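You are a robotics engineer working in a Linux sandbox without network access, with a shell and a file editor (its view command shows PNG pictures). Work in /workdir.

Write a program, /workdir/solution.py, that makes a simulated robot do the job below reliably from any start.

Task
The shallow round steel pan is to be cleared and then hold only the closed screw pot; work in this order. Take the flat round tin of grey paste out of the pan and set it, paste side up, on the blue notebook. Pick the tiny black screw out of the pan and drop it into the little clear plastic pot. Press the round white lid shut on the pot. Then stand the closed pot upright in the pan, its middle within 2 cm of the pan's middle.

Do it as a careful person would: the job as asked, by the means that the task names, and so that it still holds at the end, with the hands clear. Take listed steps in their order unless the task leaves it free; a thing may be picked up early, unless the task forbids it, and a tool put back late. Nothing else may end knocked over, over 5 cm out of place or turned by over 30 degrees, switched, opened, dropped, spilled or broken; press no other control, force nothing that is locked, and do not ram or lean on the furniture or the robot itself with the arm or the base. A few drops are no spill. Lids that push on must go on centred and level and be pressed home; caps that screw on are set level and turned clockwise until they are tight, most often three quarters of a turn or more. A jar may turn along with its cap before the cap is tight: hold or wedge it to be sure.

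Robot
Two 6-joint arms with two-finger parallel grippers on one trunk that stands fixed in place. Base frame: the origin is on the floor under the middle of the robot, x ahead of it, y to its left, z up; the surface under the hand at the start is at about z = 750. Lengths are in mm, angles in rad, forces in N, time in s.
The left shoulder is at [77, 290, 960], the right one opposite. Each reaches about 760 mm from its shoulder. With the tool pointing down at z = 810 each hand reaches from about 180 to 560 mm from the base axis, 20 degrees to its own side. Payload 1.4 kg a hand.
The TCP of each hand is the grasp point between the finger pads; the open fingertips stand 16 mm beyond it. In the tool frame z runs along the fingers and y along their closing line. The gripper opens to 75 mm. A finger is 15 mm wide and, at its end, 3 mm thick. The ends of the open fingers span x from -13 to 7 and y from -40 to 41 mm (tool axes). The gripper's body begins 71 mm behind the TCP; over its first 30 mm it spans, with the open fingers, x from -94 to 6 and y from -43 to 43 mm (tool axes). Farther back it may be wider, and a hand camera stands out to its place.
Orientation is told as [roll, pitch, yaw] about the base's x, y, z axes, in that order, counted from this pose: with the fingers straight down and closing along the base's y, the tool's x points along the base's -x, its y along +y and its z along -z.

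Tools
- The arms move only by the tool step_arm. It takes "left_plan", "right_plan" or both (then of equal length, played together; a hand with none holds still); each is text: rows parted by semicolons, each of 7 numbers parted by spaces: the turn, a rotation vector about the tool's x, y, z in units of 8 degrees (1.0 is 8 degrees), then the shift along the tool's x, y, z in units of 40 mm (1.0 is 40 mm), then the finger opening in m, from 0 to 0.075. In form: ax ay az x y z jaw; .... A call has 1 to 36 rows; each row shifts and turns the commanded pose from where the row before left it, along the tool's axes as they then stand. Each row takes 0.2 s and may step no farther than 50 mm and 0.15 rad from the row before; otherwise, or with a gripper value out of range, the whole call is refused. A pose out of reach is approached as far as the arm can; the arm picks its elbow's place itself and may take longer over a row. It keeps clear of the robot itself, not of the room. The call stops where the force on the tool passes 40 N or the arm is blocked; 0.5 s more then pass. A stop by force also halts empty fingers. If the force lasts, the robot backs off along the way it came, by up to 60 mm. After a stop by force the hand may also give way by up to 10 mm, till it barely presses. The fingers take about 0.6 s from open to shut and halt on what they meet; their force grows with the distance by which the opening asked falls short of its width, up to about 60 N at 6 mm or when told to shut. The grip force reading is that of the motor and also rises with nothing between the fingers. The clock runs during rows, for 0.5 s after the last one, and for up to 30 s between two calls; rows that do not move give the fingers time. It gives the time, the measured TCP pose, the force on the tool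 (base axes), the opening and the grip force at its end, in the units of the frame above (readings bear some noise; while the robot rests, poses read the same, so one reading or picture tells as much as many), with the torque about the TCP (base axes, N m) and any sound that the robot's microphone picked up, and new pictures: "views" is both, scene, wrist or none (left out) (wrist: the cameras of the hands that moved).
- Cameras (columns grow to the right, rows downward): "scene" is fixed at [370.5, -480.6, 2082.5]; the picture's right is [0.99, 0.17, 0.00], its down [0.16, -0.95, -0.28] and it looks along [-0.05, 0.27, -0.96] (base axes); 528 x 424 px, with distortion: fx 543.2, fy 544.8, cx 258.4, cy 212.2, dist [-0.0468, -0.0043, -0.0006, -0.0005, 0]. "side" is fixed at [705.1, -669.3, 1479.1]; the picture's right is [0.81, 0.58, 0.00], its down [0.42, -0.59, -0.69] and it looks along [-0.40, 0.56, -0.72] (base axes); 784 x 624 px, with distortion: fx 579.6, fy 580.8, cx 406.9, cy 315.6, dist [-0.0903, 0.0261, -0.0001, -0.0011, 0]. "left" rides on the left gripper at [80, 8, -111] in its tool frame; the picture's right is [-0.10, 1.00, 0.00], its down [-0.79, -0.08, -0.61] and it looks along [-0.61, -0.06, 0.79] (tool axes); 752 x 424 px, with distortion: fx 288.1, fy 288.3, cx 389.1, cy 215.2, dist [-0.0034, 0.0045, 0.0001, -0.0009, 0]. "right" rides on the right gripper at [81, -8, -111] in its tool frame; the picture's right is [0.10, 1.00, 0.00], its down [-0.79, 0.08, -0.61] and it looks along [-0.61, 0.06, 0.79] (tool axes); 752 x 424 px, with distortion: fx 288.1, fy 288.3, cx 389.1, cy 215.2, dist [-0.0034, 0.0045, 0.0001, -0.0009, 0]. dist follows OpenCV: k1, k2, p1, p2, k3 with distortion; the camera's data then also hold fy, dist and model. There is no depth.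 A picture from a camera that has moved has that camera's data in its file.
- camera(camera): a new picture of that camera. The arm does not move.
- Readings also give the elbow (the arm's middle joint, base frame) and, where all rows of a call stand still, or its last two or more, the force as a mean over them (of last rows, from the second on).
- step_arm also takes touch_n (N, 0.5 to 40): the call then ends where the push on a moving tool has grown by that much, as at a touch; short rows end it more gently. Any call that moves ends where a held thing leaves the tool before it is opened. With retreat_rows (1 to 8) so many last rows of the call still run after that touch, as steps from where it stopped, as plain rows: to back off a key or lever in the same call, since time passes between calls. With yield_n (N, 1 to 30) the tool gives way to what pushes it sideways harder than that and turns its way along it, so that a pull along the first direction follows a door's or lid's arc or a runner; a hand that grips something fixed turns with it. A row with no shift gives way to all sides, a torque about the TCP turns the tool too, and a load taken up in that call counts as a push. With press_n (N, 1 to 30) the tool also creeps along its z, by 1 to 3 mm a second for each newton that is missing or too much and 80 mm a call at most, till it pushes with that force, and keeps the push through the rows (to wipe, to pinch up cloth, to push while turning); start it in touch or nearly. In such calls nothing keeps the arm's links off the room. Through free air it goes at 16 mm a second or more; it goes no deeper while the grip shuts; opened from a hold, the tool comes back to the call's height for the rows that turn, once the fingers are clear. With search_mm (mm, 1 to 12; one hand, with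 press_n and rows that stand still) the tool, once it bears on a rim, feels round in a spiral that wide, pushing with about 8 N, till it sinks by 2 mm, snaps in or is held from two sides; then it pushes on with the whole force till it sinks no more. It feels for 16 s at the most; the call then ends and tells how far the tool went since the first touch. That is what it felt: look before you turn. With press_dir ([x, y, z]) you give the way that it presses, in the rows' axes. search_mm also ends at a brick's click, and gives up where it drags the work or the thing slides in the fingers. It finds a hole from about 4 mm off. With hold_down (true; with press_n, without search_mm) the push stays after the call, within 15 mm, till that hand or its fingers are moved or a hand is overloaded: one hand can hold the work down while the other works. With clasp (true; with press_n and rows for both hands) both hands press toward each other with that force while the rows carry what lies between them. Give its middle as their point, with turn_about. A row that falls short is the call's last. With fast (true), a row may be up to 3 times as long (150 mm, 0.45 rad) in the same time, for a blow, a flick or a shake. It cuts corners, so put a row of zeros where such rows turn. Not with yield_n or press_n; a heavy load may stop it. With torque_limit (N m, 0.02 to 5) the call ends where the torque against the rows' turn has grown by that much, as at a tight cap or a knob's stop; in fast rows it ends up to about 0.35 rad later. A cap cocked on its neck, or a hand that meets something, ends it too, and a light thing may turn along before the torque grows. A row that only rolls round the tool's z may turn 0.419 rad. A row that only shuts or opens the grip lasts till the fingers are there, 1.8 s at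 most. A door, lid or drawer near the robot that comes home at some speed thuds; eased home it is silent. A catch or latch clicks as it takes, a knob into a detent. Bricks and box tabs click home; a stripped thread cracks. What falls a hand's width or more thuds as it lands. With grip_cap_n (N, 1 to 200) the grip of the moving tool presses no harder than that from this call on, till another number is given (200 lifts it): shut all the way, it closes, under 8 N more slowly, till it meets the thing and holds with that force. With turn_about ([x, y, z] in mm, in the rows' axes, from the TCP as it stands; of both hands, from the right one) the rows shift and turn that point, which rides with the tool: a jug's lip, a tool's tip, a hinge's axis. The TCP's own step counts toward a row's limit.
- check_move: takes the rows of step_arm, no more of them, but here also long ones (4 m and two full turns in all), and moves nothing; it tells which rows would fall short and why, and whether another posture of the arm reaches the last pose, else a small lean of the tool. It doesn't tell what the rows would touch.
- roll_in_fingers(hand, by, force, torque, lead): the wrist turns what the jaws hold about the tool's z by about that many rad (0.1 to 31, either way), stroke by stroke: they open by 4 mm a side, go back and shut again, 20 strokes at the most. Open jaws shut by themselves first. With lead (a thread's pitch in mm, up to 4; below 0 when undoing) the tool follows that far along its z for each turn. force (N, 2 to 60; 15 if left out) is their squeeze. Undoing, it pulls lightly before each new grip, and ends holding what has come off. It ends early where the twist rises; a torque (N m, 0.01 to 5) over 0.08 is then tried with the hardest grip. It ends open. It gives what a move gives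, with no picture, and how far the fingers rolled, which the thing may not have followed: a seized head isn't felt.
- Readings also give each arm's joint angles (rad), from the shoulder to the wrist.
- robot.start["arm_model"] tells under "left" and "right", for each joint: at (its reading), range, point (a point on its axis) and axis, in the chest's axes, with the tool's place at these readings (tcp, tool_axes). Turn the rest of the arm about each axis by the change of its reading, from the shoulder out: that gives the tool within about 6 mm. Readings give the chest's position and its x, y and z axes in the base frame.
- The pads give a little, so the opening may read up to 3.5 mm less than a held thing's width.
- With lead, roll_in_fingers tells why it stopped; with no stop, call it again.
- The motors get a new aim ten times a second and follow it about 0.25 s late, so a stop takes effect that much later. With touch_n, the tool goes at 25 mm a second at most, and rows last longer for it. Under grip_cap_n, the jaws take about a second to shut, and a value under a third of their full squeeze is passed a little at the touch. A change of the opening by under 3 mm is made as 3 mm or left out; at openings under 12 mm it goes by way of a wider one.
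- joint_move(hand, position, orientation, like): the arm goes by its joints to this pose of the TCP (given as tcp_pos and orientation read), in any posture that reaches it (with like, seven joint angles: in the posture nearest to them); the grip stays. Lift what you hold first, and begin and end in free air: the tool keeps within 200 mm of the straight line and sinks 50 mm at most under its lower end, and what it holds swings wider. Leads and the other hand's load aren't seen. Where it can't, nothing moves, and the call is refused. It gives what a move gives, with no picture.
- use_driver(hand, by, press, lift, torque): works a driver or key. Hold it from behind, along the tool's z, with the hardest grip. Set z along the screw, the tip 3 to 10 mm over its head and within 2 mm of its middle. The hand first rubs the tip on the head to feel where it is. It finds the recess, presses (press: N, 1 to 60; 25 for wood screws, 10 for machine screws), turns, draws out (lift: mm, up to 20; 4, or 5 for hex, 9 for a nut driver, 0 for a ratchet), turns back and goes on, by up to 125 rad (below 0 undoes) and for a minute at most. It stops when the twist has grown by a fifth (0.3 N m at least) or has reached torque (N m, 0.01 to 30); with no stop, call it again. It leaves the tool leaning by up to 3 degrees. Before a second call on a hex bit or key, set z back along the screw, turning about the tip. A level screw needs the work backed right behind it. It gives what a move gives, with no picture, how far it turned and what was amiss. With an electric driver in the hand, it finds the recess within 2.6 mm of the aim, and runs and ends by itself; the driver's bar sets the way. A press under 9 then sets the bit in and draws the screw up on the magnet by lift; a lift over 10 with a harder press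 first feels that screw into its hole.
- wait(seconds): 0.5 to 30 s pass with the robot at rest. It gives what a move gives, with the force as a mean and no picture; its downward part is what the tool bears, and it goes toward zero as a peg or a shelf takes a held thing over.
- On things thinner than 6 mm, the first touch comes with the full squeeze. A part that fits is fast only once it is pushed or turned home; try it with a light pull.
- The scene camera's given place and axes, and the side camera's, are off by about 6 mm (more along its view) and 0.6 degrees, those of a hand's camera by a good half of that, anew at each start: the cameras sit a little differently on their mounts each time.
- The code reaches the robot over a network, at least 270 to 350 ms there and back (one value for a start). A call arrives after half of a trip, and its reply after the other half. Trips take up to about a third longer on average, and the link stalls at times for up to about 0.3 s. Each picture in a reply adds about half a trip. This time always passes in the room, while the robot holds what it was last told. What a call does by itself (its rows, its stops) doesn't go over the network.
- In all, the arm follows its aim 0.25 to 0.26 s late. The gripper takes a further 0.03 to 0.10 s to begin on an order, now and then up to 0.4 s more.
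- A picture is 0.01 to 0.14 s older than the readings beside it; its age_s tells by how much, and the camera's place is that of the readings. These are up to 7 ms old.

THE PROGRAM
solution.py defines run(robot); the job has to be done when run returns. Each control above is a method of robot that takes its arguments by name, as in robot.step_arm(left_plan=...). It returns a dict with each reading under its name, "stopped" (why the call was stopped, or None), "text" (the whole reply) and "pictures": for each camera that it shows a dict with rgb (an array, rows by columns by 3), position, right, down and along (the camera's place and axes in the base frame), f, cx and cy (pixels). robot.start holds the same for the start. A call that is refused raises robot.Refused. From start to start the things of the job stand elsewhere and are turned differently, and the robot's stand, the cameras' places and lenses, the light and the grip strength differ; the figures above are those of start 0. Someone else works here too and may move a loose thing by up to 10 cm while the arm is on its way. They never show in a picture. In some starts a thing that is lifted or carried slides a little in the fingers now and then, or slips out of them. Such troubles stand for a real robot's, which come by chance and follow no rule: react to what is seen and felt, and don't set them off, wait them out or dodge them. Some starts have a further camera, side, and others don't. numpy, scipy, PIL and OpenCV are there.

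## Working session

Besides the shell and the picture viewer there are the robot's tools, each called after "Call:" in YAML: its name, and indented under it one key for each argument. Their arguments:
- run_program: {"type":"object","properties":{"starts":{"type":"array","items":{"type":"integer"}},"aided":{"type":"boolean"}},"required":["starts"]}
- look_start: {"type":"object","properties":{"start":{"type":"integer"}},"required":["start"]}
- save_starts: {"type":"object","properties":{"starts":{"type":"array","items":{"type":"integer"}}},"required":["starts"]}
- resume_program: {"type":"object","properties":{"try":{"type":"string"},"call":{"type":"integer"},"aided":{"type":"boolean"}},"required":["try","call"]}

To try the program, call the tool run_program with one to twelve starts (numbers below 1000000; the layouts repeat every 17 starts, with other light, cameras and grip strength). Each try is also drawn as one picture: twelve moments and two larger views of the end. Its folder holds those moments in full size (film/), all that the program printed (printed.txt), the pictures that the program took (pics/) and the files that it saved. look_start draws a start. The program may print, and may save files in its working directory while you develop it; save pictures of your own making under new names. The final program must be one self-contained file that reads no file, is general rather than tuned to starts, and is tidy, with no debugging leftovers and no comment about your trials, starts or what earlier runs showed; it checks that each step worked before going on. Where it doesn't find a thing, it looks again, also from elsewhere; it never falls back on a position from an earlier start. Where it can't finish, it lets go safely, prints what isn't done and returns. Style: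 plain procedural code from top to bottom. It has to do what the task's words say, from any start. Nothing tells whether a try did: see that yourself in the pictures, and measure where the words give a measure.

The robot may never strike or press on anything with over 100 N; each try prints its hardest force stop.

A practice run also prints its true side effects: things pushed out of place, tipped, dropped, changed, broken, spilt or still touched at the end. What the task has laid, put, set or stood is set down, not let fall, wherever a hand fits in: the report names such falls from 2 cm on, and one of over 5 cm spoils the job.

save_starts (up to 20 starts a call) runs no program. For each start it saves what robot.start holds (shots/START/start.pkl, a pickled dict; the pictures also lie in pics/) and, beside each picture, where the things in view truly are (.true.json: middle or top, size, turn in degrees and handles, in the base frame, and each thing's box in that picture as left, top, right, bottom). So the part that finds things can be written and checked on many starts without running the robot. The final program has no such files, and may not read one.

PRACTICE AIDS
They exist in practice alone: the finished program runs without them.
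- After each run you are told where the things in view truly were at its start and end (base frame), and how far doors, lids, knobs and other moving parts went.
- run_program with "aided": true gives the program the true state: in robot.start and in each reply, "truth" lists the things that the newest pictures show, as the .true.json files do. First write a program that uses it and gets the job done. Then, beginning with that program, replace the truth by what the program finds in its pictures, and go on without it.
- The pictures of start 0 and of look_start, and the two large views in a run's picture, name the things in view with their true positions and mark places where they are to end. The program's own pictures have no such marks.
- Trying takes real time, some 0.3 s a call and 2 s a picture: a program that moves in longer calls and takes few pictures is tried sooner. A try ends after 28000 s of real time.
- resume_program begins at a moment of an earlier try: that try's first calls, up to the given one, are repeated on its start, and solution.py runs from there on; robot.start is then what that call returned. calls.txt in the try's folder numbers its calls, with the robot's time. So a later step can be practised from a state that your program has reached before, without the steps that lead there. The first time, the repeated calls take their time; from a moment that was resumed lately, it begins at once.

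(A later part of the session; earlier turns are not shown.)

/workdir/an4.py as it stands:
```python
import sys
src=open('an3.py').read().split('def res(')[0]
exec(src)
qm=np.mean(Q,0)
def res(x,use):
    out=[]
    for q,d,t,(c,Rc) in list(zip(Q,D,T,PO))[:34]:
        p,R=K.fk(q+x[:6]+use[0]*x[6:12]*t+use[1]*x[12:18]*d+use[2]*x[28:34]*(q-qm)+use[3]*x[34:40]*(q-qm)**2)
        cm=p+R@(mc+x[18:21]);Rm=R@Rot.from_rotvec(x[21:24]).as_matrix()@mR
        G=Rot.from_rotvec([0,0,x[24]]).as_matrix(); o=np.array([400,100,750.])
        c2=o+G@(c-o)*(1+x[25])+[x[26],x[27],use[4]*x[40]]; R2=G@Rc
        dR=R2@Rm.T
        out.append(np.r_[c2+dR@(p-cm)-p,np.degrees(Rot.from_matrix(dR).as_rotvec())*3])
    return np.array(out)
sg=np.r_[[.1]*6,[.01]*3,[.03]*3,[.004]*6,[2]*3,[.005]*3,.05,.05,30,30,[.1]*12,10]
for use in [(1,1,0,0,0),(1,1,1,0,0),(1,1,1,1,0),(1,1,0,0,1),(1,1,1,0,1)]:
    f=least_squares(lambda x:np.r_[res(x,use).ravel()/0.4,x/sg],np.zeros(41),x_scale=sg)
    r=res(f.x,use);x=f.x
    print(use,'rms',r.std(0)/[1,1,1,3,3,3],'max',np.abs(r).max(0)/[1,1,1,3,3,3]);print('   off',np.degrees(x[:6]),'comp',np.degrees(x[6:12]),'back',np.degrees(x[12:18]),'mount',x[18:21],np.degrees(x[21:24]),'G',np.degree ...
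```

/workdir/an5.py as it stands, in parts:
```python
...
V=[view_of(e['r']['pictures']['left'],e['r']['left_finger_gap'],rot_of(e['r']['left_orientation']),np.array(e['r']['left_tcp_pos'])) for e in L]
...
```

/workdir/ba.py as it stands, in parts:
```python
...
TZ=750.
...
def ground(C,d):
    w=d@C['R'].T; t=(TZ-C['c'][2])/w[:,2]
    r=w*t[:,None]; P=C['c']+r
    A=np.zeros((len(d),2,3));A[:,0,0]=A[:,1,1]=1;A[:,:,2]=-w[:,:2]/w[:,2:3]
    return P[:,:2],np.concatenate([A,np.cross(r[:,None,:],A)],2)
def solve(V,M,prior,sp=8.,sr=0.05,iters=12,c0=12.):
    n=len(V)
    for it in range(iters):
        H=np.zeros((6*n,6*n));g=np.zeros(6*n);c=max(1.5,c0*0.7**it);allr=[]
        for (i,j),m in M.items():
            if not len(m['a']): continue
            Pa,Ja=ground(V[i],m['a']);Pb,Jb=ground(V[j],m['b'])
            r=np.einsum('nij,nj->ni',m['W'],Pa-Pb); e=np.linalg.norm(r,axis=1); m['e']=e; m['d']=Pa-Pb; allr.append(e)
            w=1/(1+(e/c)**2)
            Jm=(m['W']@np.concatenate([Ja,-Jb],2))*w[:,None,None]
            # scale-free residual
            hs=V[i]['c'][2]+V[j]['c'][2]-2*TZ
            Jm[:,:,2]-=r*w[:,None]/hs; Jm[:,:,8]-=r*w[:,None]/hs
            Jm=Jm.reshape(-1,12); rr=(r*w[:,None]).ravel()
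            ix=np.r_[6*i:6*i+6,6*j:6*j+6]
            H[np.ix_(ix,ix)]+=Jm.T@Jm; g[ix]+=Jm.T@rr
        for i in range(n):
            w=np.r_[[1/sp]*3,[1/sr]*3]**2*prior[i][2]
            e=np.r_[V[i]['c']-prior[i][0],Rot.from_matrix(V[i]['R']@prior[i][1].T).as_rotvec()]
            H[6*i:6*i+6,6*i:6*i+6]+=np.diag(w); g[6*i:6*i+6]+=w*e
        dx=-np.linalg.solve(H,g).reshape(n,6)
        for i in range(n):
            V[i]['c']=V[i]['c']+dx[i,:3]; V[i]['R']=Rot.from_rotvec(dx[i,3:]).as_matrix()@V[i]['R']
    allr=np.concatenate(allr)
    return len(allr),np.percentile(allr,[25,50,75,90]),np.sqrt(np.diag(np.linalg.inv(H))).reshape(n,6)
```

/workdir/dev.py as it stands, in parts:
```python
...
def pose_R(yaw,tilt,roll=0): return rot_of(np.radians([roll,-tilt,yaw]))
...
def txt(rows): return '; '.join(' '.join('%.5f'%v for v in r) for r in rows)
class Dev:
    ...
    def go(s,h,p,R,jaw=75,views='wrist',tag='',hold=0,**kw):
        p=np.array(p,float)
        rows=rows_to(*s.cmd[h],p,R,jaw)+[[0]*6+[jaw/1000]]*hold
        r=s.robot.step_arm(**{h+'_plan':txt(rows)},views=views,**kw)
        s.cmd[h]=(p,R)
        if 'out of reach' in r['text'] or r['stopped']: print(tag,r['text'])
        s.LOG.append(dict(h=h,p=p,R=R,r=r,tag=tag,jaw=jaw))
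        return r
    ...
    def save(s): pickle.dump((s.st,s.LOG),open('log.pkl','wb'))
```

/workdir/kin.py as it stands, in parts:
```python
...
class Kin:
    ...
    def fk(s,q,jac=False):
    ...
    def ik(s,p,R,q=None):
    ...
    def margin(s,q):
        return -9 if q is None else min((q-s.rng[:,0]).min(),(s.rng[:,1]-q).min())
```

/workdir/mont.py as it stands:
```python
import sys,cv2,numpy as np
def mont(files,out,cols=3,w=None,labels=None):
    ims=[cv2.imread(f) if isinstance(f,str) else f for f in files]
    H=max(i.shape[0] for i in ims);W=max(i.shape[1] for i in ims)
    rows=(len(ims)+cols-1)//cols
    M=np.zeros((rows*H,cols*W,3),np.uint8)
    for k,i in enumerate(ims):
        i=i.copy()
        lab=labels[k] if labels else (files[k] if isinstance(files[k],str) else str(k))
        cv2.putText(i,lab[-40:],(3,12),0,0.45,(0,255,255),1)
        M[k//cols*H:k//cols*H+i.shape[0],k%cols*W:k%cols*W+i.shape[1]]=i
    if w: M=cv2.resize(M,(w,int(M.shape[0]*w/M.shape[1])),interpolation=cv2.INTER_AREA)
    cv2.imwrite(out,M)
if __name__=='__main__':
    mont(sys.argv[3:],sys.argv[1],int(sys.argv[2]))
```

View /workdir/v/a.png

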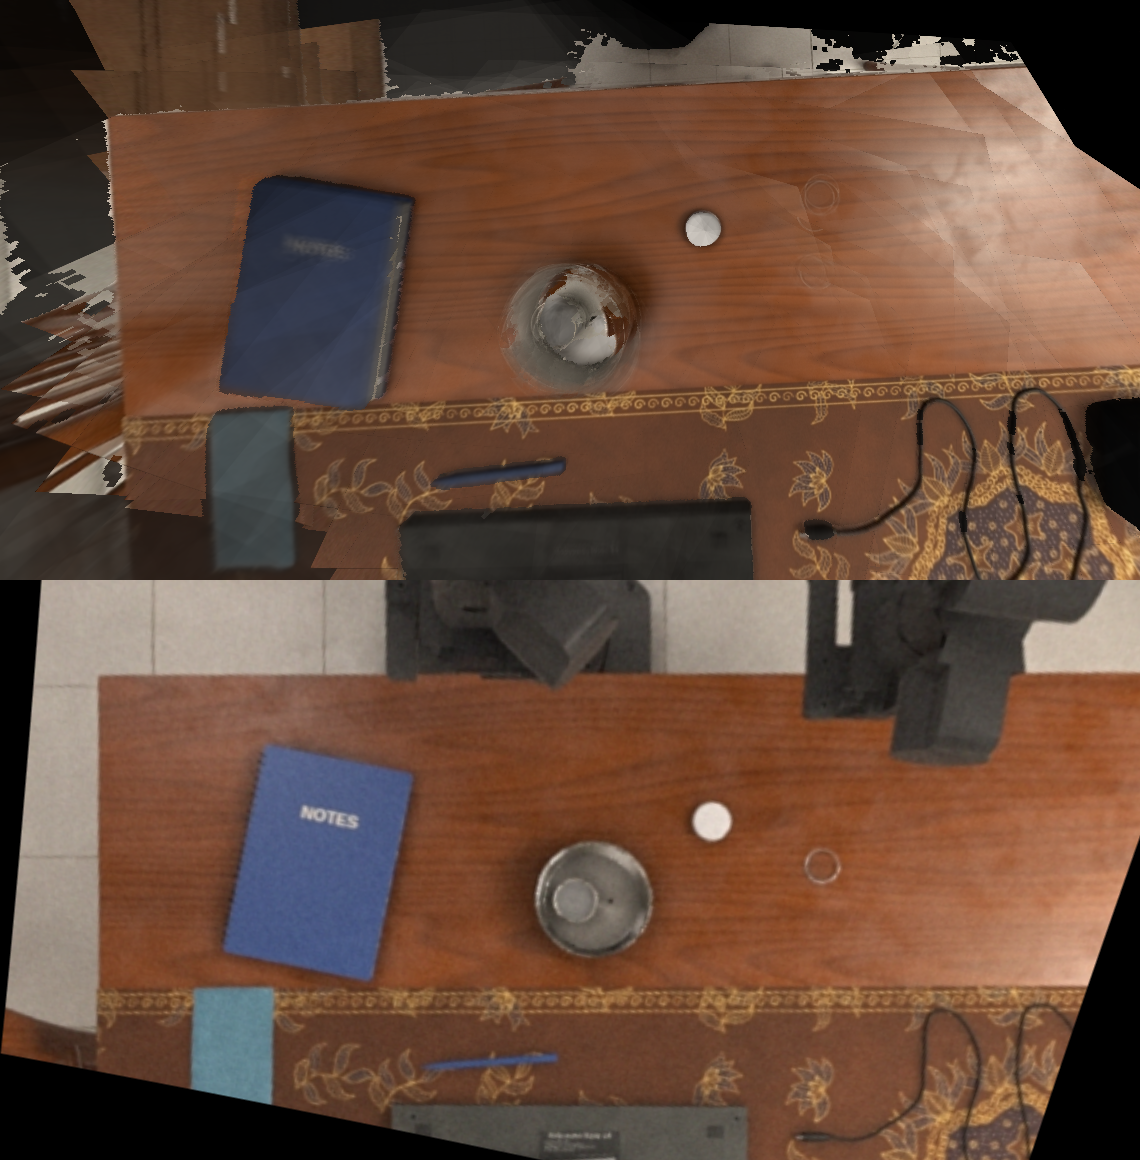

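```bash
cd /workdir; python3 - <<'E'
s=open('ba.py').read()
s=s.replace("""            Pa,Ja=ground(V[i],m['a']);Pb,Jb=ground(V[j],m['b'])
""","""            Pa,_=ground(V[i],m['a']);Pb,_=ground(V[j],m['b'])
            mid=np.c_[(Pa+Pb)/2,np.full(len(Pa),TZ)]
            Ja=ground(V[i],(mid-V[i]['c'])@V[i]['R'])[1];Jb=ground(V[j],(mid-V[j]['c'])@V[j]['R'])[1]
""")
s=s.replace("""            Jm[:,:,2]-=r*w[:,None]/hs; Jm[:,:,8]-=r*w[:,None]/hs
""","")
open('ba.py','w').write(s)
s=open('an5.py').read()
s+="""
PO=[(v['c'],v['R']) for v in V[:28]]
pickle.dump(PO,open(sys.argv[1].replace('log','poses'),'wb'))
"""
open('an5.py','w').write(s)
E
python3 an2.py runs/003_start5/log.pkl | head -4; python3 an5.py runs/003_start5/log.pkl; python3 an4.py runs/003_start5/log.pkl | tail -15
```

```text
20 23498 [ 0.33  0.74  1.96 15.76] 8.449922800064087
8 25705 [0.2  0.41 0.72 1.24] 13.162268161773682
4 23657 [0.2  0.39 0.67 1.13] 13.104898929595947
4 23698 [0.19 0.38 0.67 1.12] 13.272234439849854
30 16421 [0.23 0.46 0.82 1.46] [2521, 1423]
12 17549 [0.2 0.4 0.7 1.1] [2618, 1391]
4 17022 [0.2  0.4  0.68 1.06] [2005, 1066]
4 17047 [0.2  0.4  0.67 1.06] [2001, 1061]
[-0.61 -1.48  3.38] [ 0.12  0.13 -0.14]
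[ 0.56  1.41 -3.52] [ 0.32 -0.43 -0.03]
0 [301.9 200.7 924.2] [0.33 0.13 1.91 1.09 1.57 0.34] drot [-0.43  5.96 -1.05] dtcp [-6.57 10.14  4.16]
1 [421.  285.7 824.1] [-0.03  0.67  1.57  0.95  1.54  0.47] drot [-0.66  5.9  -1.17] dtcp [-3.85  1.34  5.4 ]
2 [404.5 245.1 832.3] [0.14 0.81 1.35 1.22 1.55 0.05] drot [-0.83  5.91 -0.84] dtcp [-4.89  6.9  10.06]
3 [372.1 220.4 818. ] [ 0.25  0.26  2.21  0.34  1.56 -0.01] drot [-0.08  6.41 -0.93] dtcp [-7.91 10.19 -5.49]
4 [513.3 148.4 863.3] [ 0.35  0.96  0.87  1.19  1.52 -0.44] drot [-0.09  6.5  -1.39] dtcp [-18.48   7.5   -1.07]
5 [441.2 273.8 894.4] [ 0.11  0.57  1.42  1.11  1.53 -0.52] drot [-0.55  5.9  -0.94] dtcp [-4.62  8.45  1.  ]
6 [332.1 185.3 858.6] [0.36 0.27 2.01 0.78 1.6  0.39] drot [-0.47  6.33 -0.99] dtcp [-8.13 11.06  1.19]
7 [489.5 144.1 835.7] [0.35 0.79 1.29 0.85 1.58 0.02] drot [-0.03  6.5  -1.08] dtcp [-11.84  11.93  -2.08]
8 [484.6 199.  823.5] [0.19 1.12 0.77 1.38 1.53 0.3 ] drot [-0.52  6.49 -1.76] dtcp [-19.46   0.12   6.64]
9 [358.2   4.2 937.2] [0.78 0.52 1.33 1.06 1.67 0.42] drot [-0.1   6.8  -1.21] dtcp [-15.88  18.1   -4.35]
10 [413.8  68.4 942.4] [ 0.61  0.65  1.1   1.28  1.5  -0.56] drot [ 0.17  6.05 -1.2 ] dtcp [-10.93  17.68  -0.94]
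11 [477.3 286.5 938.4] [ 0.03  0.48  1.38  1.    1.56 -0.02] drot [-0.23  6.3  -1.25] dtcp [-7.55  4.34 -3.9 ]
12 [403.6 166.9 936.2] [0.37 0.28 1.67 0.91 1.62 0.2 ] drot [-0.19  6.49 -1.17] dtcp [-9.84 11.55 -4.48]
13 [487.  263.7 824.4] [ 0.09  0.68  1.53  0.72  1.51 -0.3 ] drot [-0.13  6.2  -1.19] dtcp [-6.55  6.88 -2.11]
14 [362.3 248.1 825.9] [0.1  0.58 1.74 0.97 1.53 0.31] drot [-0.73  5.88 -1.14] dtcp [-2.72  4.59  7.46]
15 [395.   81.9 821.3] [ 0.62  0.79  1.37  1.    1.58 -0.35] drot [-0.26  6.01 -0.87] dtcp [-9.17 19.7   2.94]
16 [321.9  66.4 855.9] [ 0.76  0.44  1.77  0.83  1.52 -0.44] drot [-0.05  6.33 -0.99] dtcp [-13.05  22.23  -0.58]
17 [395.4 211.8 858.4] [ 0.26  0.31  1.95  0.62  1.54 -0.09] drot [-0.07  6.32 -1.25] dtcp [-7.81 10.07 -3.79]
18 [446.9 238.1 833.9] [0.15 0.88 1.19 1.21 1.56 0.04] drot [-0.72  6.12 -1.39] dtcp [-9.56  3.92  7.11]
19 [471.9 203.  829.3] [ 0.27  0.89  1.15  1.13  1.58 -0.4 ] drot [-0.47  6.13 -1.11] dtcp [-11.09   9.36   3.22]
20 [452.3 126.5 855.8] [0.41 0.63 1.48 0.8  1.59 0.09] drot [-0.15  6.55 -1.1 ] dtcp [-10.61  13.97  -3.46]
21 [360.5  70.6 819. ] [ 0.67  0.63  1.64  0.79  1.56 -0.21] drot [-0.12  6.3  -0.91] dtcp [-11.45  20.07   0.69]
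22 [512.9 226.7 823.1] [0.14 0.91 1.12 1.   1.6  0.3 ] drot [-0.48  6.61 -1.5 ] dtcp [-15.02   2.79   0.62]
23 [504.7 201.9 831.9] [ 0.26  0.95  1.01  1.13  1.56 -0.48] drot [-0.22  6.4  -1.27] dtcp [-14.97   7.65   1.06]
24 [474.3 150.5 855. ] [ 0.34  0.62  1.51  0.74  1.44 -0.42] drot [ 0.15  6.2  -0.97] dtcp [-8.64 14.93 -5.83]
25 [378.7 250.7 857.6] [ 0.17  0.3   1.96  0.73  1.49 -0.43] drot [-0.26  6.1  -1.19] dtcp [-5.77  8.02 -1.41]
26 [397.1  54.  825. ] [0.59 0.84 1.25 1.05 1.56 0.37] drot [-0.32  6.16 -1.02] dtcp [-10.42  16.81   3.6 ]
27 [418.3 107.7 820.6] [0.49 0.73 1.45 0.88 1.57 0.06] drot [-0.24  6.42 -1.03] dtcp [-10.08  15.29   1.04]
(1, 1, 0, 0, 0) rms [2.66 1.85 0.56 0.18 0.23 0.18] max [7.19 4.49 1.4  0.38 0.55 0.53]
   off [-0.56  1.66 -3.34  7.82 -0.2  -1.39] comp [ 0.    0.   -0.29  0.84  1.5  -0.06] back [-0.07 -0.04  0.07  0.16  0.05 -0.07] mount [ 7.31  2.06 -0.54] [ 0.13  0.21 -0.1 ] G 0.4318641184218077 2.6511712169336143 [-14.23  -2.5 ] 
   gain [0. 0. 0. 0. 0. 0.] [0. 0. 0. 0. 0. 0.] 0.0
(1, 1, 1, 0, 0) rms [2.42 1.83 0.49 0.22 0.26 0.22] max [6.62 4.57 1.23 0.49 0.5  0.49]
   off [-0.57  2.33 -3.61  7.61 -0.17 -1.37] comp [ 0.   -0.37  0.29  0.3  -1.69 -0.08] back [-0.04 -0.1   0.03  0.16  0.07 -0.02] mount [ 5.99  2.15 -2.52] [ 0.19 -0.06 -0.1 ] G 0.3902013451393196 2.16784199276278 [-11.93  -3.12] 
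   gain [-1.53  4.22  0.55  0.55 -4.5  -0.13] [0. 0. 0. 0. 0. 0.] 0.0
(1, 1, 1, 1, 0) rms [1.69 1.83 0.94 0.21 0.23 0.23] max [4.24 4.74 2.42 0.47 0.5  0.48]
   off [-0.5   1.65 -2.63  6.91 -0.34 -1.24] comp [ 0.   -0.46  0.53 -0.3  -0.19 -0.09] back [-0.05 -0.12 -0.01  0.01  0.07 -0.  ] mount [ 5.03  1.84 -1.36] [ 0.04  0.2  -0.07] G 0.44076895823154993 1.4175218376495455 [-13.96  -2.45] 
   gain [-1.71  3.74 -1.48 -0.54 -3.13 -0.25] [-2.07 -4.2   4.24 -1.44 13.82 -0.51] 0.0
(1, 1, 0, 0, 1) rms [2.65 1.85 0.56 0.18 0.23 0.18] max [7.18 4.49 1.4  0.38 0.56 0.53]
   off [-0.56  1.67 -3.34  7.81 -0.2  -1.39] comp [ 0.   -0.   -0.29  0.85  1.52 -0.06] back [-0.07 -0.03  0.07  0.16  0.05 -0.07] mount [ 7.32  2.05 -0.47] [ 0.13  0.21 -0.1 ] G 0.43194281774303733 2.6523772206045337 [-14.23  -2.5 ] 
   gain [0. 0. 0. 0. 0. 0.] [0. 0. 0. 0. 0. 0.] -0.1205343370149821
(1, 1, 1, 0, 1) rms [2.32 1.84 0.58 0.23 0.3  0.19] max [6.08 4.69 1.66 0.47 0.74 0.51]
   off [-0.57  2.92 -3.47  6.74 -0.16 -1.35] comp [-0.   -0.51  0.58  0.73 -0.73 -0.07] back [-0.04 -0.1   0.03  0.17  0.08 -0.03] mount [ 7.04  2.15 -0.13] [ 0.21  0.03 -0.1 ] G 0.4209015096777997 2.9643423594909812 [-11.34  -4.04] 
   gain [-1.07  6.4   1.72  2.09 -4.46 -0.12] [0. 0. 0. 0. 0. 0.] -9.108079844612742
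```

```bash
cd /workdir; cat > an7.py <<'E'
import pickle,numpy as np,sys
from dev import *
np.set_printoptions(precision=2,suppress=True,linewidth=200)
for f in sys.argv[1:]:
    s,L=pickle.load(open(f,'rb'))
    K=Kin(s,'left');E=[];T=[];Q=[];tg=[]
    for e in L[1:]:
        r=e['r']; qm=np.array(r['left_joint angles'])[J]
        qc=K.ik(e['p'],e['R'],qm); p,R,Jm=K.fk(qm,True)
        T.append(Jm.T@np.r_[np.array(r['left_contact_force'])/1000,r['left_moment']]); E.append(qc-qm);Q.append(qm);tg.append(e['tag'])
    E=np.array(E);T=np.array(T);Q=np.array(Q)
    for sel in (slice(0,64),slice(64,None)):
      for j in range(6):
        A=np.c_[E[sel,j],np.ones(len(E[sel]))]; c,*_=np.linalg.lstsq(A,T[sel,j],rcond=None)
        print(j,c,np.std(T[sel,j]-A@c).round(3),np.std(T[sel,j]).round(3),'err mean/std',(1000*E[sel,j].mean()).round(1),(1000*E[sel,j].std()).round(1))
print(L[5]['r']['text'])
E
python3 an7.py runs/003_start*/log.pkl
```

```text
0 [-30.68  -0.03] 0.244 0.274 err mean/std 0.7 4.1
1 [16.66  0.24] 0.48 0.511 err mean/std -1.0 10.6
2 [-56.4    0.24] 1.122 1.254 err mean/std -0.8 9.9
3 [50.94  0.23] 0.916 0.968 err mean/std -0.9 6.1
4 [-8.35  0.  ] 0.115 0.119 err mean/std -1.2 3.7
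5 [-8.89 -0.  ] 0.062 0.075 err mean/std -0.2 4.7
0 [-32.18  -0.01] 0.197 0.209 err mean/std 1.4 2.2
1 [-12.67   0.14] 0.47 0.475 err mean/std -0.5 5.2
2 [-42.02   0.34] 0.952 0.968 err mean/std 2.4 4.1
3 [-24.52   0.06] 0.675 0.683 err mean/std -3.4 4.1
4 [-2.64  0.02] 0.09 0.09 err mean/std -0.4 3.2
5 [-7.29 -0.  ] 0.035 0.04 err mean/std 1.6 2.6
0 [-39.33   0.04] 0.214 0.232 err mean/std 0.3 2.3
1 [22.09  0.04] 0.516 0.575 err mean/std -0.6 11.5
2 [-78.45   0.03] 1.117 1.355 err mean/std 0.2 9.8
3 [57.33  0.1 ] 0.97 1.044 err mean/std -0.7 6.7
4 [-3.02 -0.02] 0.092 0.093 err mean/std 0.1 4.6
5 [-7.99  0.01] 0.068 0.074 err mean/std 0.3 3.8
0 [-34.71   0.01] 0.214 0.223 err mean/std 1.3 1.9
1 [-11.78   0.02] 0.493 0.496 err mean/std -0.3 5.1
2 [-86.16   0.37] 1.01 1.058 err mean/std 3.4 3.6
3 [-58.    -0.14] 0.725 0.757 err mean/std -3.4 3.8
4 [-5.58  0.02] 0.091 0.092 err mean/std -0.0 3.1
5 [-4.42  0.01] 0.031 0.034 err mean/std 3.8 2.9
time_s: 13.2
left_tcp_pos: [513.3, 148.4, 863.3]
left_orientation: [0.009, -0.133, -0.792]
left_contact_force: [-8.3, 3.1, -0.3]
left_moment: [0.02, -0.05, 0.04]
left_finger_gap: 45.2
left_finger_force: 0.0
left_joint angles: [0.346, 0.956, 0.0, 0.874, 1.189, 1.522, -0.443]
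left_elbow: [282.2, 220.1, 1112.1]
right_tcp_pos: [277.7, -382.6, 979.4]
right_orientation: [-0.005, 0.002, 0.0]
right_contact_force: [-2.7, 1.3, -0.8]
right_moment: [-0.08, 0.02, -0.01]
right_finger_gap: 75.1
right_finger_force: 0.0
right_joint angles: [-0.302, 0.009, 0.0, 1.82, 1.314, 1.576, -0.302]
right_elbow: [81.0, -307.0, 1224.1]
left joints allow a turn about the tool's z of: [1.571, -2.618]
chest position: [-0.2, -0.1, 959.9]
chest axes: [[1.0, 0.0, 0.0], [0.0, 1.0, 0.0], [0.0, 0.0, 1.0]]
```

```bash
cd /workdir; cat >> dev.py <<'E'
def play(D,h,qs,jaw,tag='',views='none',**kw):
    rows=[];p,R=D.cmd[h]
    for q in qs:
        p1,R1=D.K[h].fk(q)
        rows.append(list(np.degrees(Rot.from_matrix(R.T@R1).as_rotvec())/8)+list(R.T@(p1-p)/40)+[jaw/1000]); p,R=p1,R1
    r=D.robot.step_arm(**{h+'_plan':txt(rows)},views=views,**kw)
    D.cmd[h]=(p,R); D.LOG.append(dict(h=h,p=p,R=R,r=r,tag=tag,jaw=jaw,q=qs[-1]))
    if 'out of reach' in r['text'] or r['stopped']: print(tag,r['text'])
    return r
E
cat > solution.py <<'E'
import sys; sys.path.insert(0,'/workdir')
from dev import *
def run(robot):
    D=Dev(robot); rng=np.random.default_rng(1)
    D.go('right',[280,-380,980],pose_R(0,0),views='none')
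    h='left'; K=D.K[h]
    D.go(h,[300,200,920],pose_R(0,0),views='none')
    p=np.array([450,190,825.]);R=pose_R(-15,5)
    D.go(h,p,R,tag='base',jaw=30,views='none')
    q=K.ik(p,R); up=K.ik(p+[0,0,15],R)-q; print(up)
    d=up+np.array([.012,0,0,0,.02,.02])
    for n in (1,2,4,8):
        for k in range(7):
            qt=q+rng.uniform(-.004,.004,6)
            play(D,h,[qt+d,qt+d*1.5,qt+d*1.5]+[qt+1.5*d*(1-(i+1)/n) for i in range(n)]+[qt],30,'app%d'%n)
    f=np.array([5,16,10,7,7,7])*1e-3
    for per,n in ((1,12),(1,24),(2,12),(2,17)):
        for k in range(7):
            qt=q+rng.uniform(-.008,.008,6)
            qs=[qt+f*np.array([1,1,-1,1,1,1])*2*(1-i/n)*(-1)**i for i in range(n) for _ in range(per)]+[qt]
            play(D,h,qs,30,'dith%d_%d'%(per,n))
    D.save()
E
cat > an8.py <<'E'
import pickle,numpy as np,sys
from dev import *
np.set_printoptions(precision=1,suppress=True,linewidth=200)
for f in sys.argv[1:]:
    s,L=pickle.load(open(f,'rb')); K=Kin(s,'left'); print(f)
    for tag in dict.fromkeys(e['tag'] for e in L if 'q' in e):
        E=np.array([np.r_[1000*(np.array(e['r']['left_joint angles'])[J]-e['q']),np.array(e['r']['left_tcp_pos'])-e['p']] for e in L if e['tag']==tag])
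        print('%10s'%tag,E.mean(0),' sd',E.std(0))
E
```

```text
(no output)
```

Call:
run_program:
  starts: [0,5,7]

```text
start 0: the program ran to its end; ended at 233 s after 59 calls; force stops 0; side effects: none; picture: runs/004_start0/film.png
truly, at the start (base frame, mm): thermal paste tin middle [450.0, -47.0, 766.0], turned 90.0 degrees; notebook middle [377.0, -351.0, 756.0], turned -63.0 degrees; screw pot middle [487.0, 154.0, 761.0], turned 17.0 degrees; parts dish top [450.0, -30.0, 760.0], turned 90.0 degrees; screw pot lid middle [370.0, 90.0, 754.0], turned 90.0 degrees; steel parts dish middle [450.0, -30.0, 766.0], turned 90.0 degrees; paste spreader middle [610.0, -132.0, 754.0], turned 94.0 degrees
truly, at the end (base frame, mm): thermal paste tin middle [450.0, -47.0, 766.0], turned 90.0 degrees; notebook middle [377.0, -351.0, 756.0], turned -63.0 degrees; screw pot middle [487.0, 154.0, 761.0], turned 17.0 degrees; parts dish top [450.0, -30.0, 760.0], turned 90.0 degrees; screw pot lid middle [370.0, 90.0, 754.0], turned 90.0 degrees; steel parts dish middle [450.0, -30.0, 766.0], turned 90.0 degrees; laptop charging plug middle [685.0, 189.0, 755.0], turned -180.0 degrees; charger lead middle [670.0, 399.0, 753.0]; paste spreader middle [610.0, -132.0, 754.0], turned 94.0 degrees; test button middle [640.0, 512.0, 785.0], slid to -0.0 (shut 0.0, open 2.0); erase button middle [664.0, 512.0, 785.0], slid to -0.0 (shut 0.0, open 2.0); 8 GB memory module middle [830.0, 300.0, 752.0], turned 102.0 degrees; cleaning cloth middle [615.0, -392.0, 751.0], its own corners [[695.0, -431.0, 751.0], [694.0, -431.0, 752.0], [535.0, -427.0, 752.0], [536.0, -428.0, 751.0]], 54% lying open; laptop bottom cover middle [779.0, -54.0, 756.0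], turned 90.0 degrees; DVD drive middle [768.0, -65.0, 764.0], turned 94.0 degrees; drive tester middle [625.0, 575.0, 768.0], turned 90.0 degrees
truly, parts that move: test button slides from 0 (shut) to 2 (open) mm: -0 at the start, -0 to -0 on the way, -0 at the end; erase button slides from 0 (shut) to 2 (open) mm: -0 at the start, -0 to -0 on the way, -0 at the end
[ 1.08381554e-07 -2.05597163e-02 -2.78497703e-02  4.84112343e-02
 -4.79241360e-08  4.41707760e-08]

start 5: the program ran to its end; ended at 234 s after 59 calls; force stops 0; side effects: none; picture: runs/004_start5/film.png
truly, at the start (base frame, mm): thermal paste tin middle [500.0, 53.0, 766.0], turned 90.0 degrees; notebook middle [460.0, -205.0, 756.0], turned 78.0 degrees; screw pot middle [466.0, 297.0, 761.0], turned 84.0 degrees; parts dish top [500.0, 70.0, 760.0], turned 90.0 degrees; screw pot lid middle [420.0, 190.0, 754.0], turned 90.0 degrees; steel parts dish middle [500.0, 70.0, 766.0], turned 90.0 degrees
truly, at the end (base frame, mm): thermal paste tin middle [500.0, 53.0, 766.0], turned 90.0 degrees; notebook middle [460.0, -205.0, 756.0], turned 78.0 degrees; screw pot middle [466.0, 297.0, 761.0], turned 84.0 degrees; parts dish top [500.0, 70.0, 760.0], turned 90.0 degrees; screw pot lid middle [420.0, 190.0, 754.0], turned 90.0 degrees; steel parts dish middle [500.0, 70.0, 766.0], turned 90.0 degrees; laptop charging plug middle [735.0, 289.0, 755.0], turned -180.0 degrees; paste spreader middle [660.0, -33.0, 754.0], turned 94.0 degrees; laptop bottom cover middle [828.0, 46.0, 756.0], turned 90.0 degrees; DVD drive middle [818.0, 35.0, 764.0], turned 94.0 degrees; charger lead middle [721.0, 498.0, 753.0]
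[-7.80845127e-08 -2.05702621e-02 -2.78361423e-02  4.84087331e-02
  1.88705140e-08 -4.53712454e-08]

start 7: the program ran to its end; ended at 232 s after 59 calls; force stops 0; side effects: none; picture: runs/004_start7/film.png
truly, at the start (base frame, mm): thermal paste tin middle [450.0, 53.0, 766.0], turned 90.0 degrees; notebook middle [333.0, -190.0, 756.0], turned -140.0 degrees; screw pot middle [442.0, 242.0, 761.0], turned -156.0 degrees; parts dish top [450.0, 70.0, 760.0], turned 90.0 degrees; screw pot lid middle [370.0, 190.0, 754.0], turned 90.0 degrees; steel parts dish middle [450.0, 70.0, 766.0], turned 90.0 degrees; paste spreader middle [610.0, -32.0, 754.0], turned 94.0 degrees
truly, at the end (base frame, mm): thermal paste tin middle [450.0, 53.0, 766.0], turned 90.0 degrees; notebook middle [333.0, -190.0, 756.0], turned -140.0 degrees; screw pot middle [442.0, 242.0, 761.0], turned -156.0 degrees; parts dish top [450.0, 70.0, 760.0], turned 90.0 degrees; screw pot lid middle [370.0, 190.0, 754.0], turned 90.0 degrees; steel parts dish middle [450.0, 70.0, 766.0], turned 90.0 degrees; laptop charging plug middle [685.0, 289.0, 755.0], turned -180.0 degrees; paste spreader middle [610.0, -32.0, 754.0], turned 94.0 degrees; laptop bottom cover middle [778.0, 46.0, 756.0], turned 90.0 degrees; DVD drive middle [768.0, 35.0, 764.0], turned 94.0 degrees; charger lead middle [670.0, 499.0, 753.0]; cleaning cloth middle [615.0, -292.0, 751.0], its own corners [[695.0, -331.0, 751.0], [694.0, -331.0, 752.0], [535.0, -327.0, 752.0], [536.0, -328.0, 751.0]], 54% lying open; 8 GB memory module middle [830.0, 400.0, 752.0], turned 102.0 degrees
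[ 5.95354545e-07 -2.05697251e-02 -2.78480495e-02  4.84210607e-02
 -1.60402087e-08  4.92435175e-07]
```

```bash
cd /workdir; python3 an8.py runs/004_*/log.pkl
```

```text
runs/004_start0/log.pkl
      app1 [  6.   -9.4 -14.5   7.    5.8   6.6   3.7  -2.9   7. ]  sd [2.8 3.1 4.4 3.6 2.3 4.  1.2 1.  1.3]
      app2 [  6.3 -13.3  -7.5   7.3   5.4   6.5   2.   -2.4   6.8]  sd [1.6 3.4 4.6 4.5 1.7 2.7 0.7 0.6 1.2]
      app4 [  5.  -12.4  -6.3   6.1   6.    6.7   1.7  -1.8   6.5]  sd [2.  1.8 4.7 4.3 3.1 2.8 0.6 0.7 0.7]
      app8 [  6.1 -13.8  -3.2   6.5   8.3   6.    0.9  -1.6   6.2]  sd [1.4 3.1 5.1 4.6 3.3 2.1 0.6 0.4 1. ]
  dith1_12 [ 2.9 -1.6 -1.2  5.9  0.9 -1.5 -1.1 -0.7  1.1]  sd [1.  2.6 3.4 3.4 1.3 1.7 0.2 0.4 1. ]
  dith1_24 [ 2.2 -4.9  3.3  4.7  0.4 -1.6 -1.9 -0.2  1.1]  sd [1.1 2.7 2.2 2.2 1.6 2.  0.8 0.5 0.9]
  dith2_12 [ 1.  -4.8  6.5  0.6  0.6 -4.  -1.8  0.4  0.5]  sd [1.5 2.4 2.8 1.5 1.5 2.2 0.8 0.6 0.6]
  dith2_17 [ 0.5 -6.3  6.1  2.2 -0.2 -4.4 -1.7  0.6  1.2]  sd [0.8 2.4 4.3 2.7 1.4 2.9 1.1 0.5 1.3]
runs/004_start5/log.pkl
      app1 [  3.9 -13.6  -8.4   4.2   5.5   3.8   3.2  -1.6   7.3]  sd [2.  3.2 4.2 3.  2.  1.9 0.7 0.6 0.6]
      app2 [  4.3 -12.9  -6.3   5.3   5.1   4.8   2.2  -1.7   6.6]  sd [2.3 1.6 3.9 3.2 2.1 2.5 0.8 0.7 0.7]
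      app4 [  3.6 -12.6  -3.3   4.3   4.8   7.2   1.3  -1.4   5.7]  sd [1.5 1.8 3.9 3.2 1.7 2.9 0.5 0.5 0.7]
      app8 [  5.6 -14.6  -5.1   8.2   8.4   2.7   1.3  -1.4   7. ]  sd [1.7 1.3 3.  2.7 2.6 1.1 0.6 0.2 0.7]
  dith1_12 [ 2.8 -2.7  2.   5.3  2.  -1.5 -1.9 -0.4  0.7]  sd [1.  2.  2.9 3.3 1.1 1.5 0.8 0.3 0.3]
  dith1_24 [ 2.4 -5.1  3.6  5.7  0.3 -1.8 -2.2 -0.2  1.1]  sd [1.5 0.9 2.5 3.  0.9 2.4 0.5 0.4 0.9]
  dith2_12 [ 1.6 -4.7  4.5  1.6 -0.  -1.4 -1.4 -0.2  0.7]  sd [1.2 2.  3.9 3.4 1.4 2.3 0.4 0.5 0.7]
  dith2_17 [ 0.7 -5.1  5.1  2.9 -1.3 -3.8 -1.8  0.2  0.9]  sd [1.8 2.2 3.3 2.7 1.1 1.6 1.  0.7 1.3]
runs/004_start7/log.pkl
      app1 [  6.3 -11.9  -4.1   2.9   3.9   5.3   1.5  -2.7   5.4]  sd [1.  2.4 6.2 4.8 1.2 2.4 1.  0.5 1.2]
      app2 [  4.2 -11.4  -7.8   6.7   3.3   3.9   2.1  -1.9   6.2]  sd [2.1 2.4 4.4 3.  1.6 3.4 0.7 0.8 1. ]
      app4 [  4.8 -12.4  -4.8   6.    6.    5.7   1.4  -1.7   5.9]  sd [1.7 1.4 3.8 3.9 2.5 2.4 0.5 0.5 0.7]
      app8 [  5.4 -12.3  -6.1   9.5   5.8   5.2   0.8  -1.8   6.1]  sd [1.1 1.9 4.7 3.9 2.5 2.  0.4 0.3 0.5]
  dith1_12 [ 3.  -3.1  2.1  4.6  1.1 -0.1 -1.8 -0.6  0.9]  sd [0.8 1.3 2.5 3.4 1.8 1.9 0.5 0.2 0.8]
  dith1_24 [ 2.3 -4.3  2.8  5.3 -0.5 -1.6 -1.8 -0.2  1.1]  sd [1.4 1.  3.  3.2 1.6 2.3 0.4 0.3 0.8]
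  dith2_12 [ 0.6 -5.8  6.5 -0.7 -0.  -3.2 -1.3  0.2  0.7]  sd [1.3 2.6 2.8 1.9 1.6 1.7 0.7 0.6 0.9]
  dith2_17 [ 1.5 -8.3  7.5  1.  -0.8 -2.5 -1.7 -0.1  1.7]  sd [0.6 1.6 2.7 4.4 0.7 0.9 0.7 0.2 1. ]
```

```bash
cd /workdir; cat > an9.py <<'E'
import pickle,numpy as np
from dev import *
s=pickle.load(open('shots/0/start.pkl','rb'))
K={h:Kin(s,h) for h in ('left','right')}
def mintilt(h,xy,yaw,zs=(775,830)):
    for t in range(0,46,3):
        ok=True
        for z in zs:
            q=K[h].ik(np.array([*xy,z],float),pose_R(yaw,t))
            if K[h].margin(q)<0.08 or q[2]<0.5: ok=False;break
        if ok: return t
    return -1
for h,sg in (('right',1),('left',-1)):
    print(h,'yaw',[sg*y for y in (-60,-30,0,20,40,55,70,90,110,130)])
    for xy in [(400,-47),(450,-47),(400,3),(450,3),(500,3),(400,53),(450,53),(500,53),(560,100)] if h=='right' else [(400,-12),(450,-12),(400,38),(450,38),(500,38),(500,88),(560,-20),(420,140),(530,240),(527,300),(600,300)]:
        print(xy,[mintilt(h,xy,sg*y) for y in (-60,-30,0,20,40,55,70,90,110,130)])
E
python3 an9.py; python3 - <<'E'
import cv2
from mont import mont
ims=[]
for f in ['runs/002_start0/pics/007_left.png','shots/3/pics/000_left.png']:
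    im=cv2.imread('/workdir/'+f)
    for x in (311,467): ims.append(cv2.resize(im[160:240,x-40:x+40],None,fx=5,fy=5,interpolation=cv2.INTER_CUBIC))
im=cv2.imread('/workdir/shots/1/pics/000_left.png'); ims.append(cv2.resize(im[200:300,20:120],None,fx=4,fy=4,interpolation=cv2.INTER_CUBIC))
im=cv2.imread('/workdir/runs/002_start0/pics/011_left.png'); ims.append(cv2.resize(im[160:240,347:427],None,fx=5,fy=5,interpolation=cv2.INTER_CUBIC))
ims=[(255*(i/255.)**0.6).astype('uint8') for i in ims]
mont(ims,'/workdir/v/a.png',3,labels=['']*6)
E
```

```text
right yaw [-60, -30, 0, 20, 40, 55, 70, 90, 110, 130]
(400, -47) [0, 0, 0, 0, 0, 0, 0, 0, 0, 0]
(450, -47) [0, 0, 0, 0, 0, 0, 0, 0, 0, 0]
(400, 3) [0, 0, 0, 0, 0, 0, 0, 0, 0, 0]
(450, 3) [0, 0, 3, 6, 6, 6, 6, 3, 0, 0]
(500, 3) [-1, 21, 15, 15, 15, 15, 15, 18, 27, -1]
(400, 53) [0, 0, 3, 3, 6, 6, 3, 3, 0, 0]
(450, 53) [0, 18, 15, 15, 15, 15, 15, 15, 15, -1]
(500, 53) [-1, 45, 24, 24, 21, 24, 24, 30, -1, -1]
(560, 100) [-1, -1, -1, 42, 39, 42, 45, -1, -1, -1]
left yaw [60, 30, 0, -20, -40, -55, -70, -90, -110, -130]
(400, -12) [0, 0, 0, 0, 0, 0, 0, 0, 0, 0]
(450, -12) [0, 0, 6, 6, 6, 6, 6, 6, 0, 0]
(400, 38) [0, 0, 0, 0, 0, 0, 0, 0, 0, 0]
(450, 38) [0, 0, 0, 0, 0, 0, 0, 0, 0, 0]
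(500, 38) [0, 9, 9, 9, 9, 9, 9, 9, 3, 0]
(500, 88) [0, 0, 3, 6, 3, 3, 3, 0, 0, 0]
(560, -20) [-1, -1, 33, 30, 30, 30, 33, 45, -1, -1]
(420, 140) [0, 0, 0, 0, 0, 0, 0, 0, 0, 0]
(530, 240) [0, 0, 0, 0, 0, 0, 0, 0, 0, -1]
(527, 300) [0, 0, 0, 0, 0, 0, 0, 0, 0, -1]
(600, 300) [21, 18, 18, 18, 18, 21, 27, -1, -1, -1]
```

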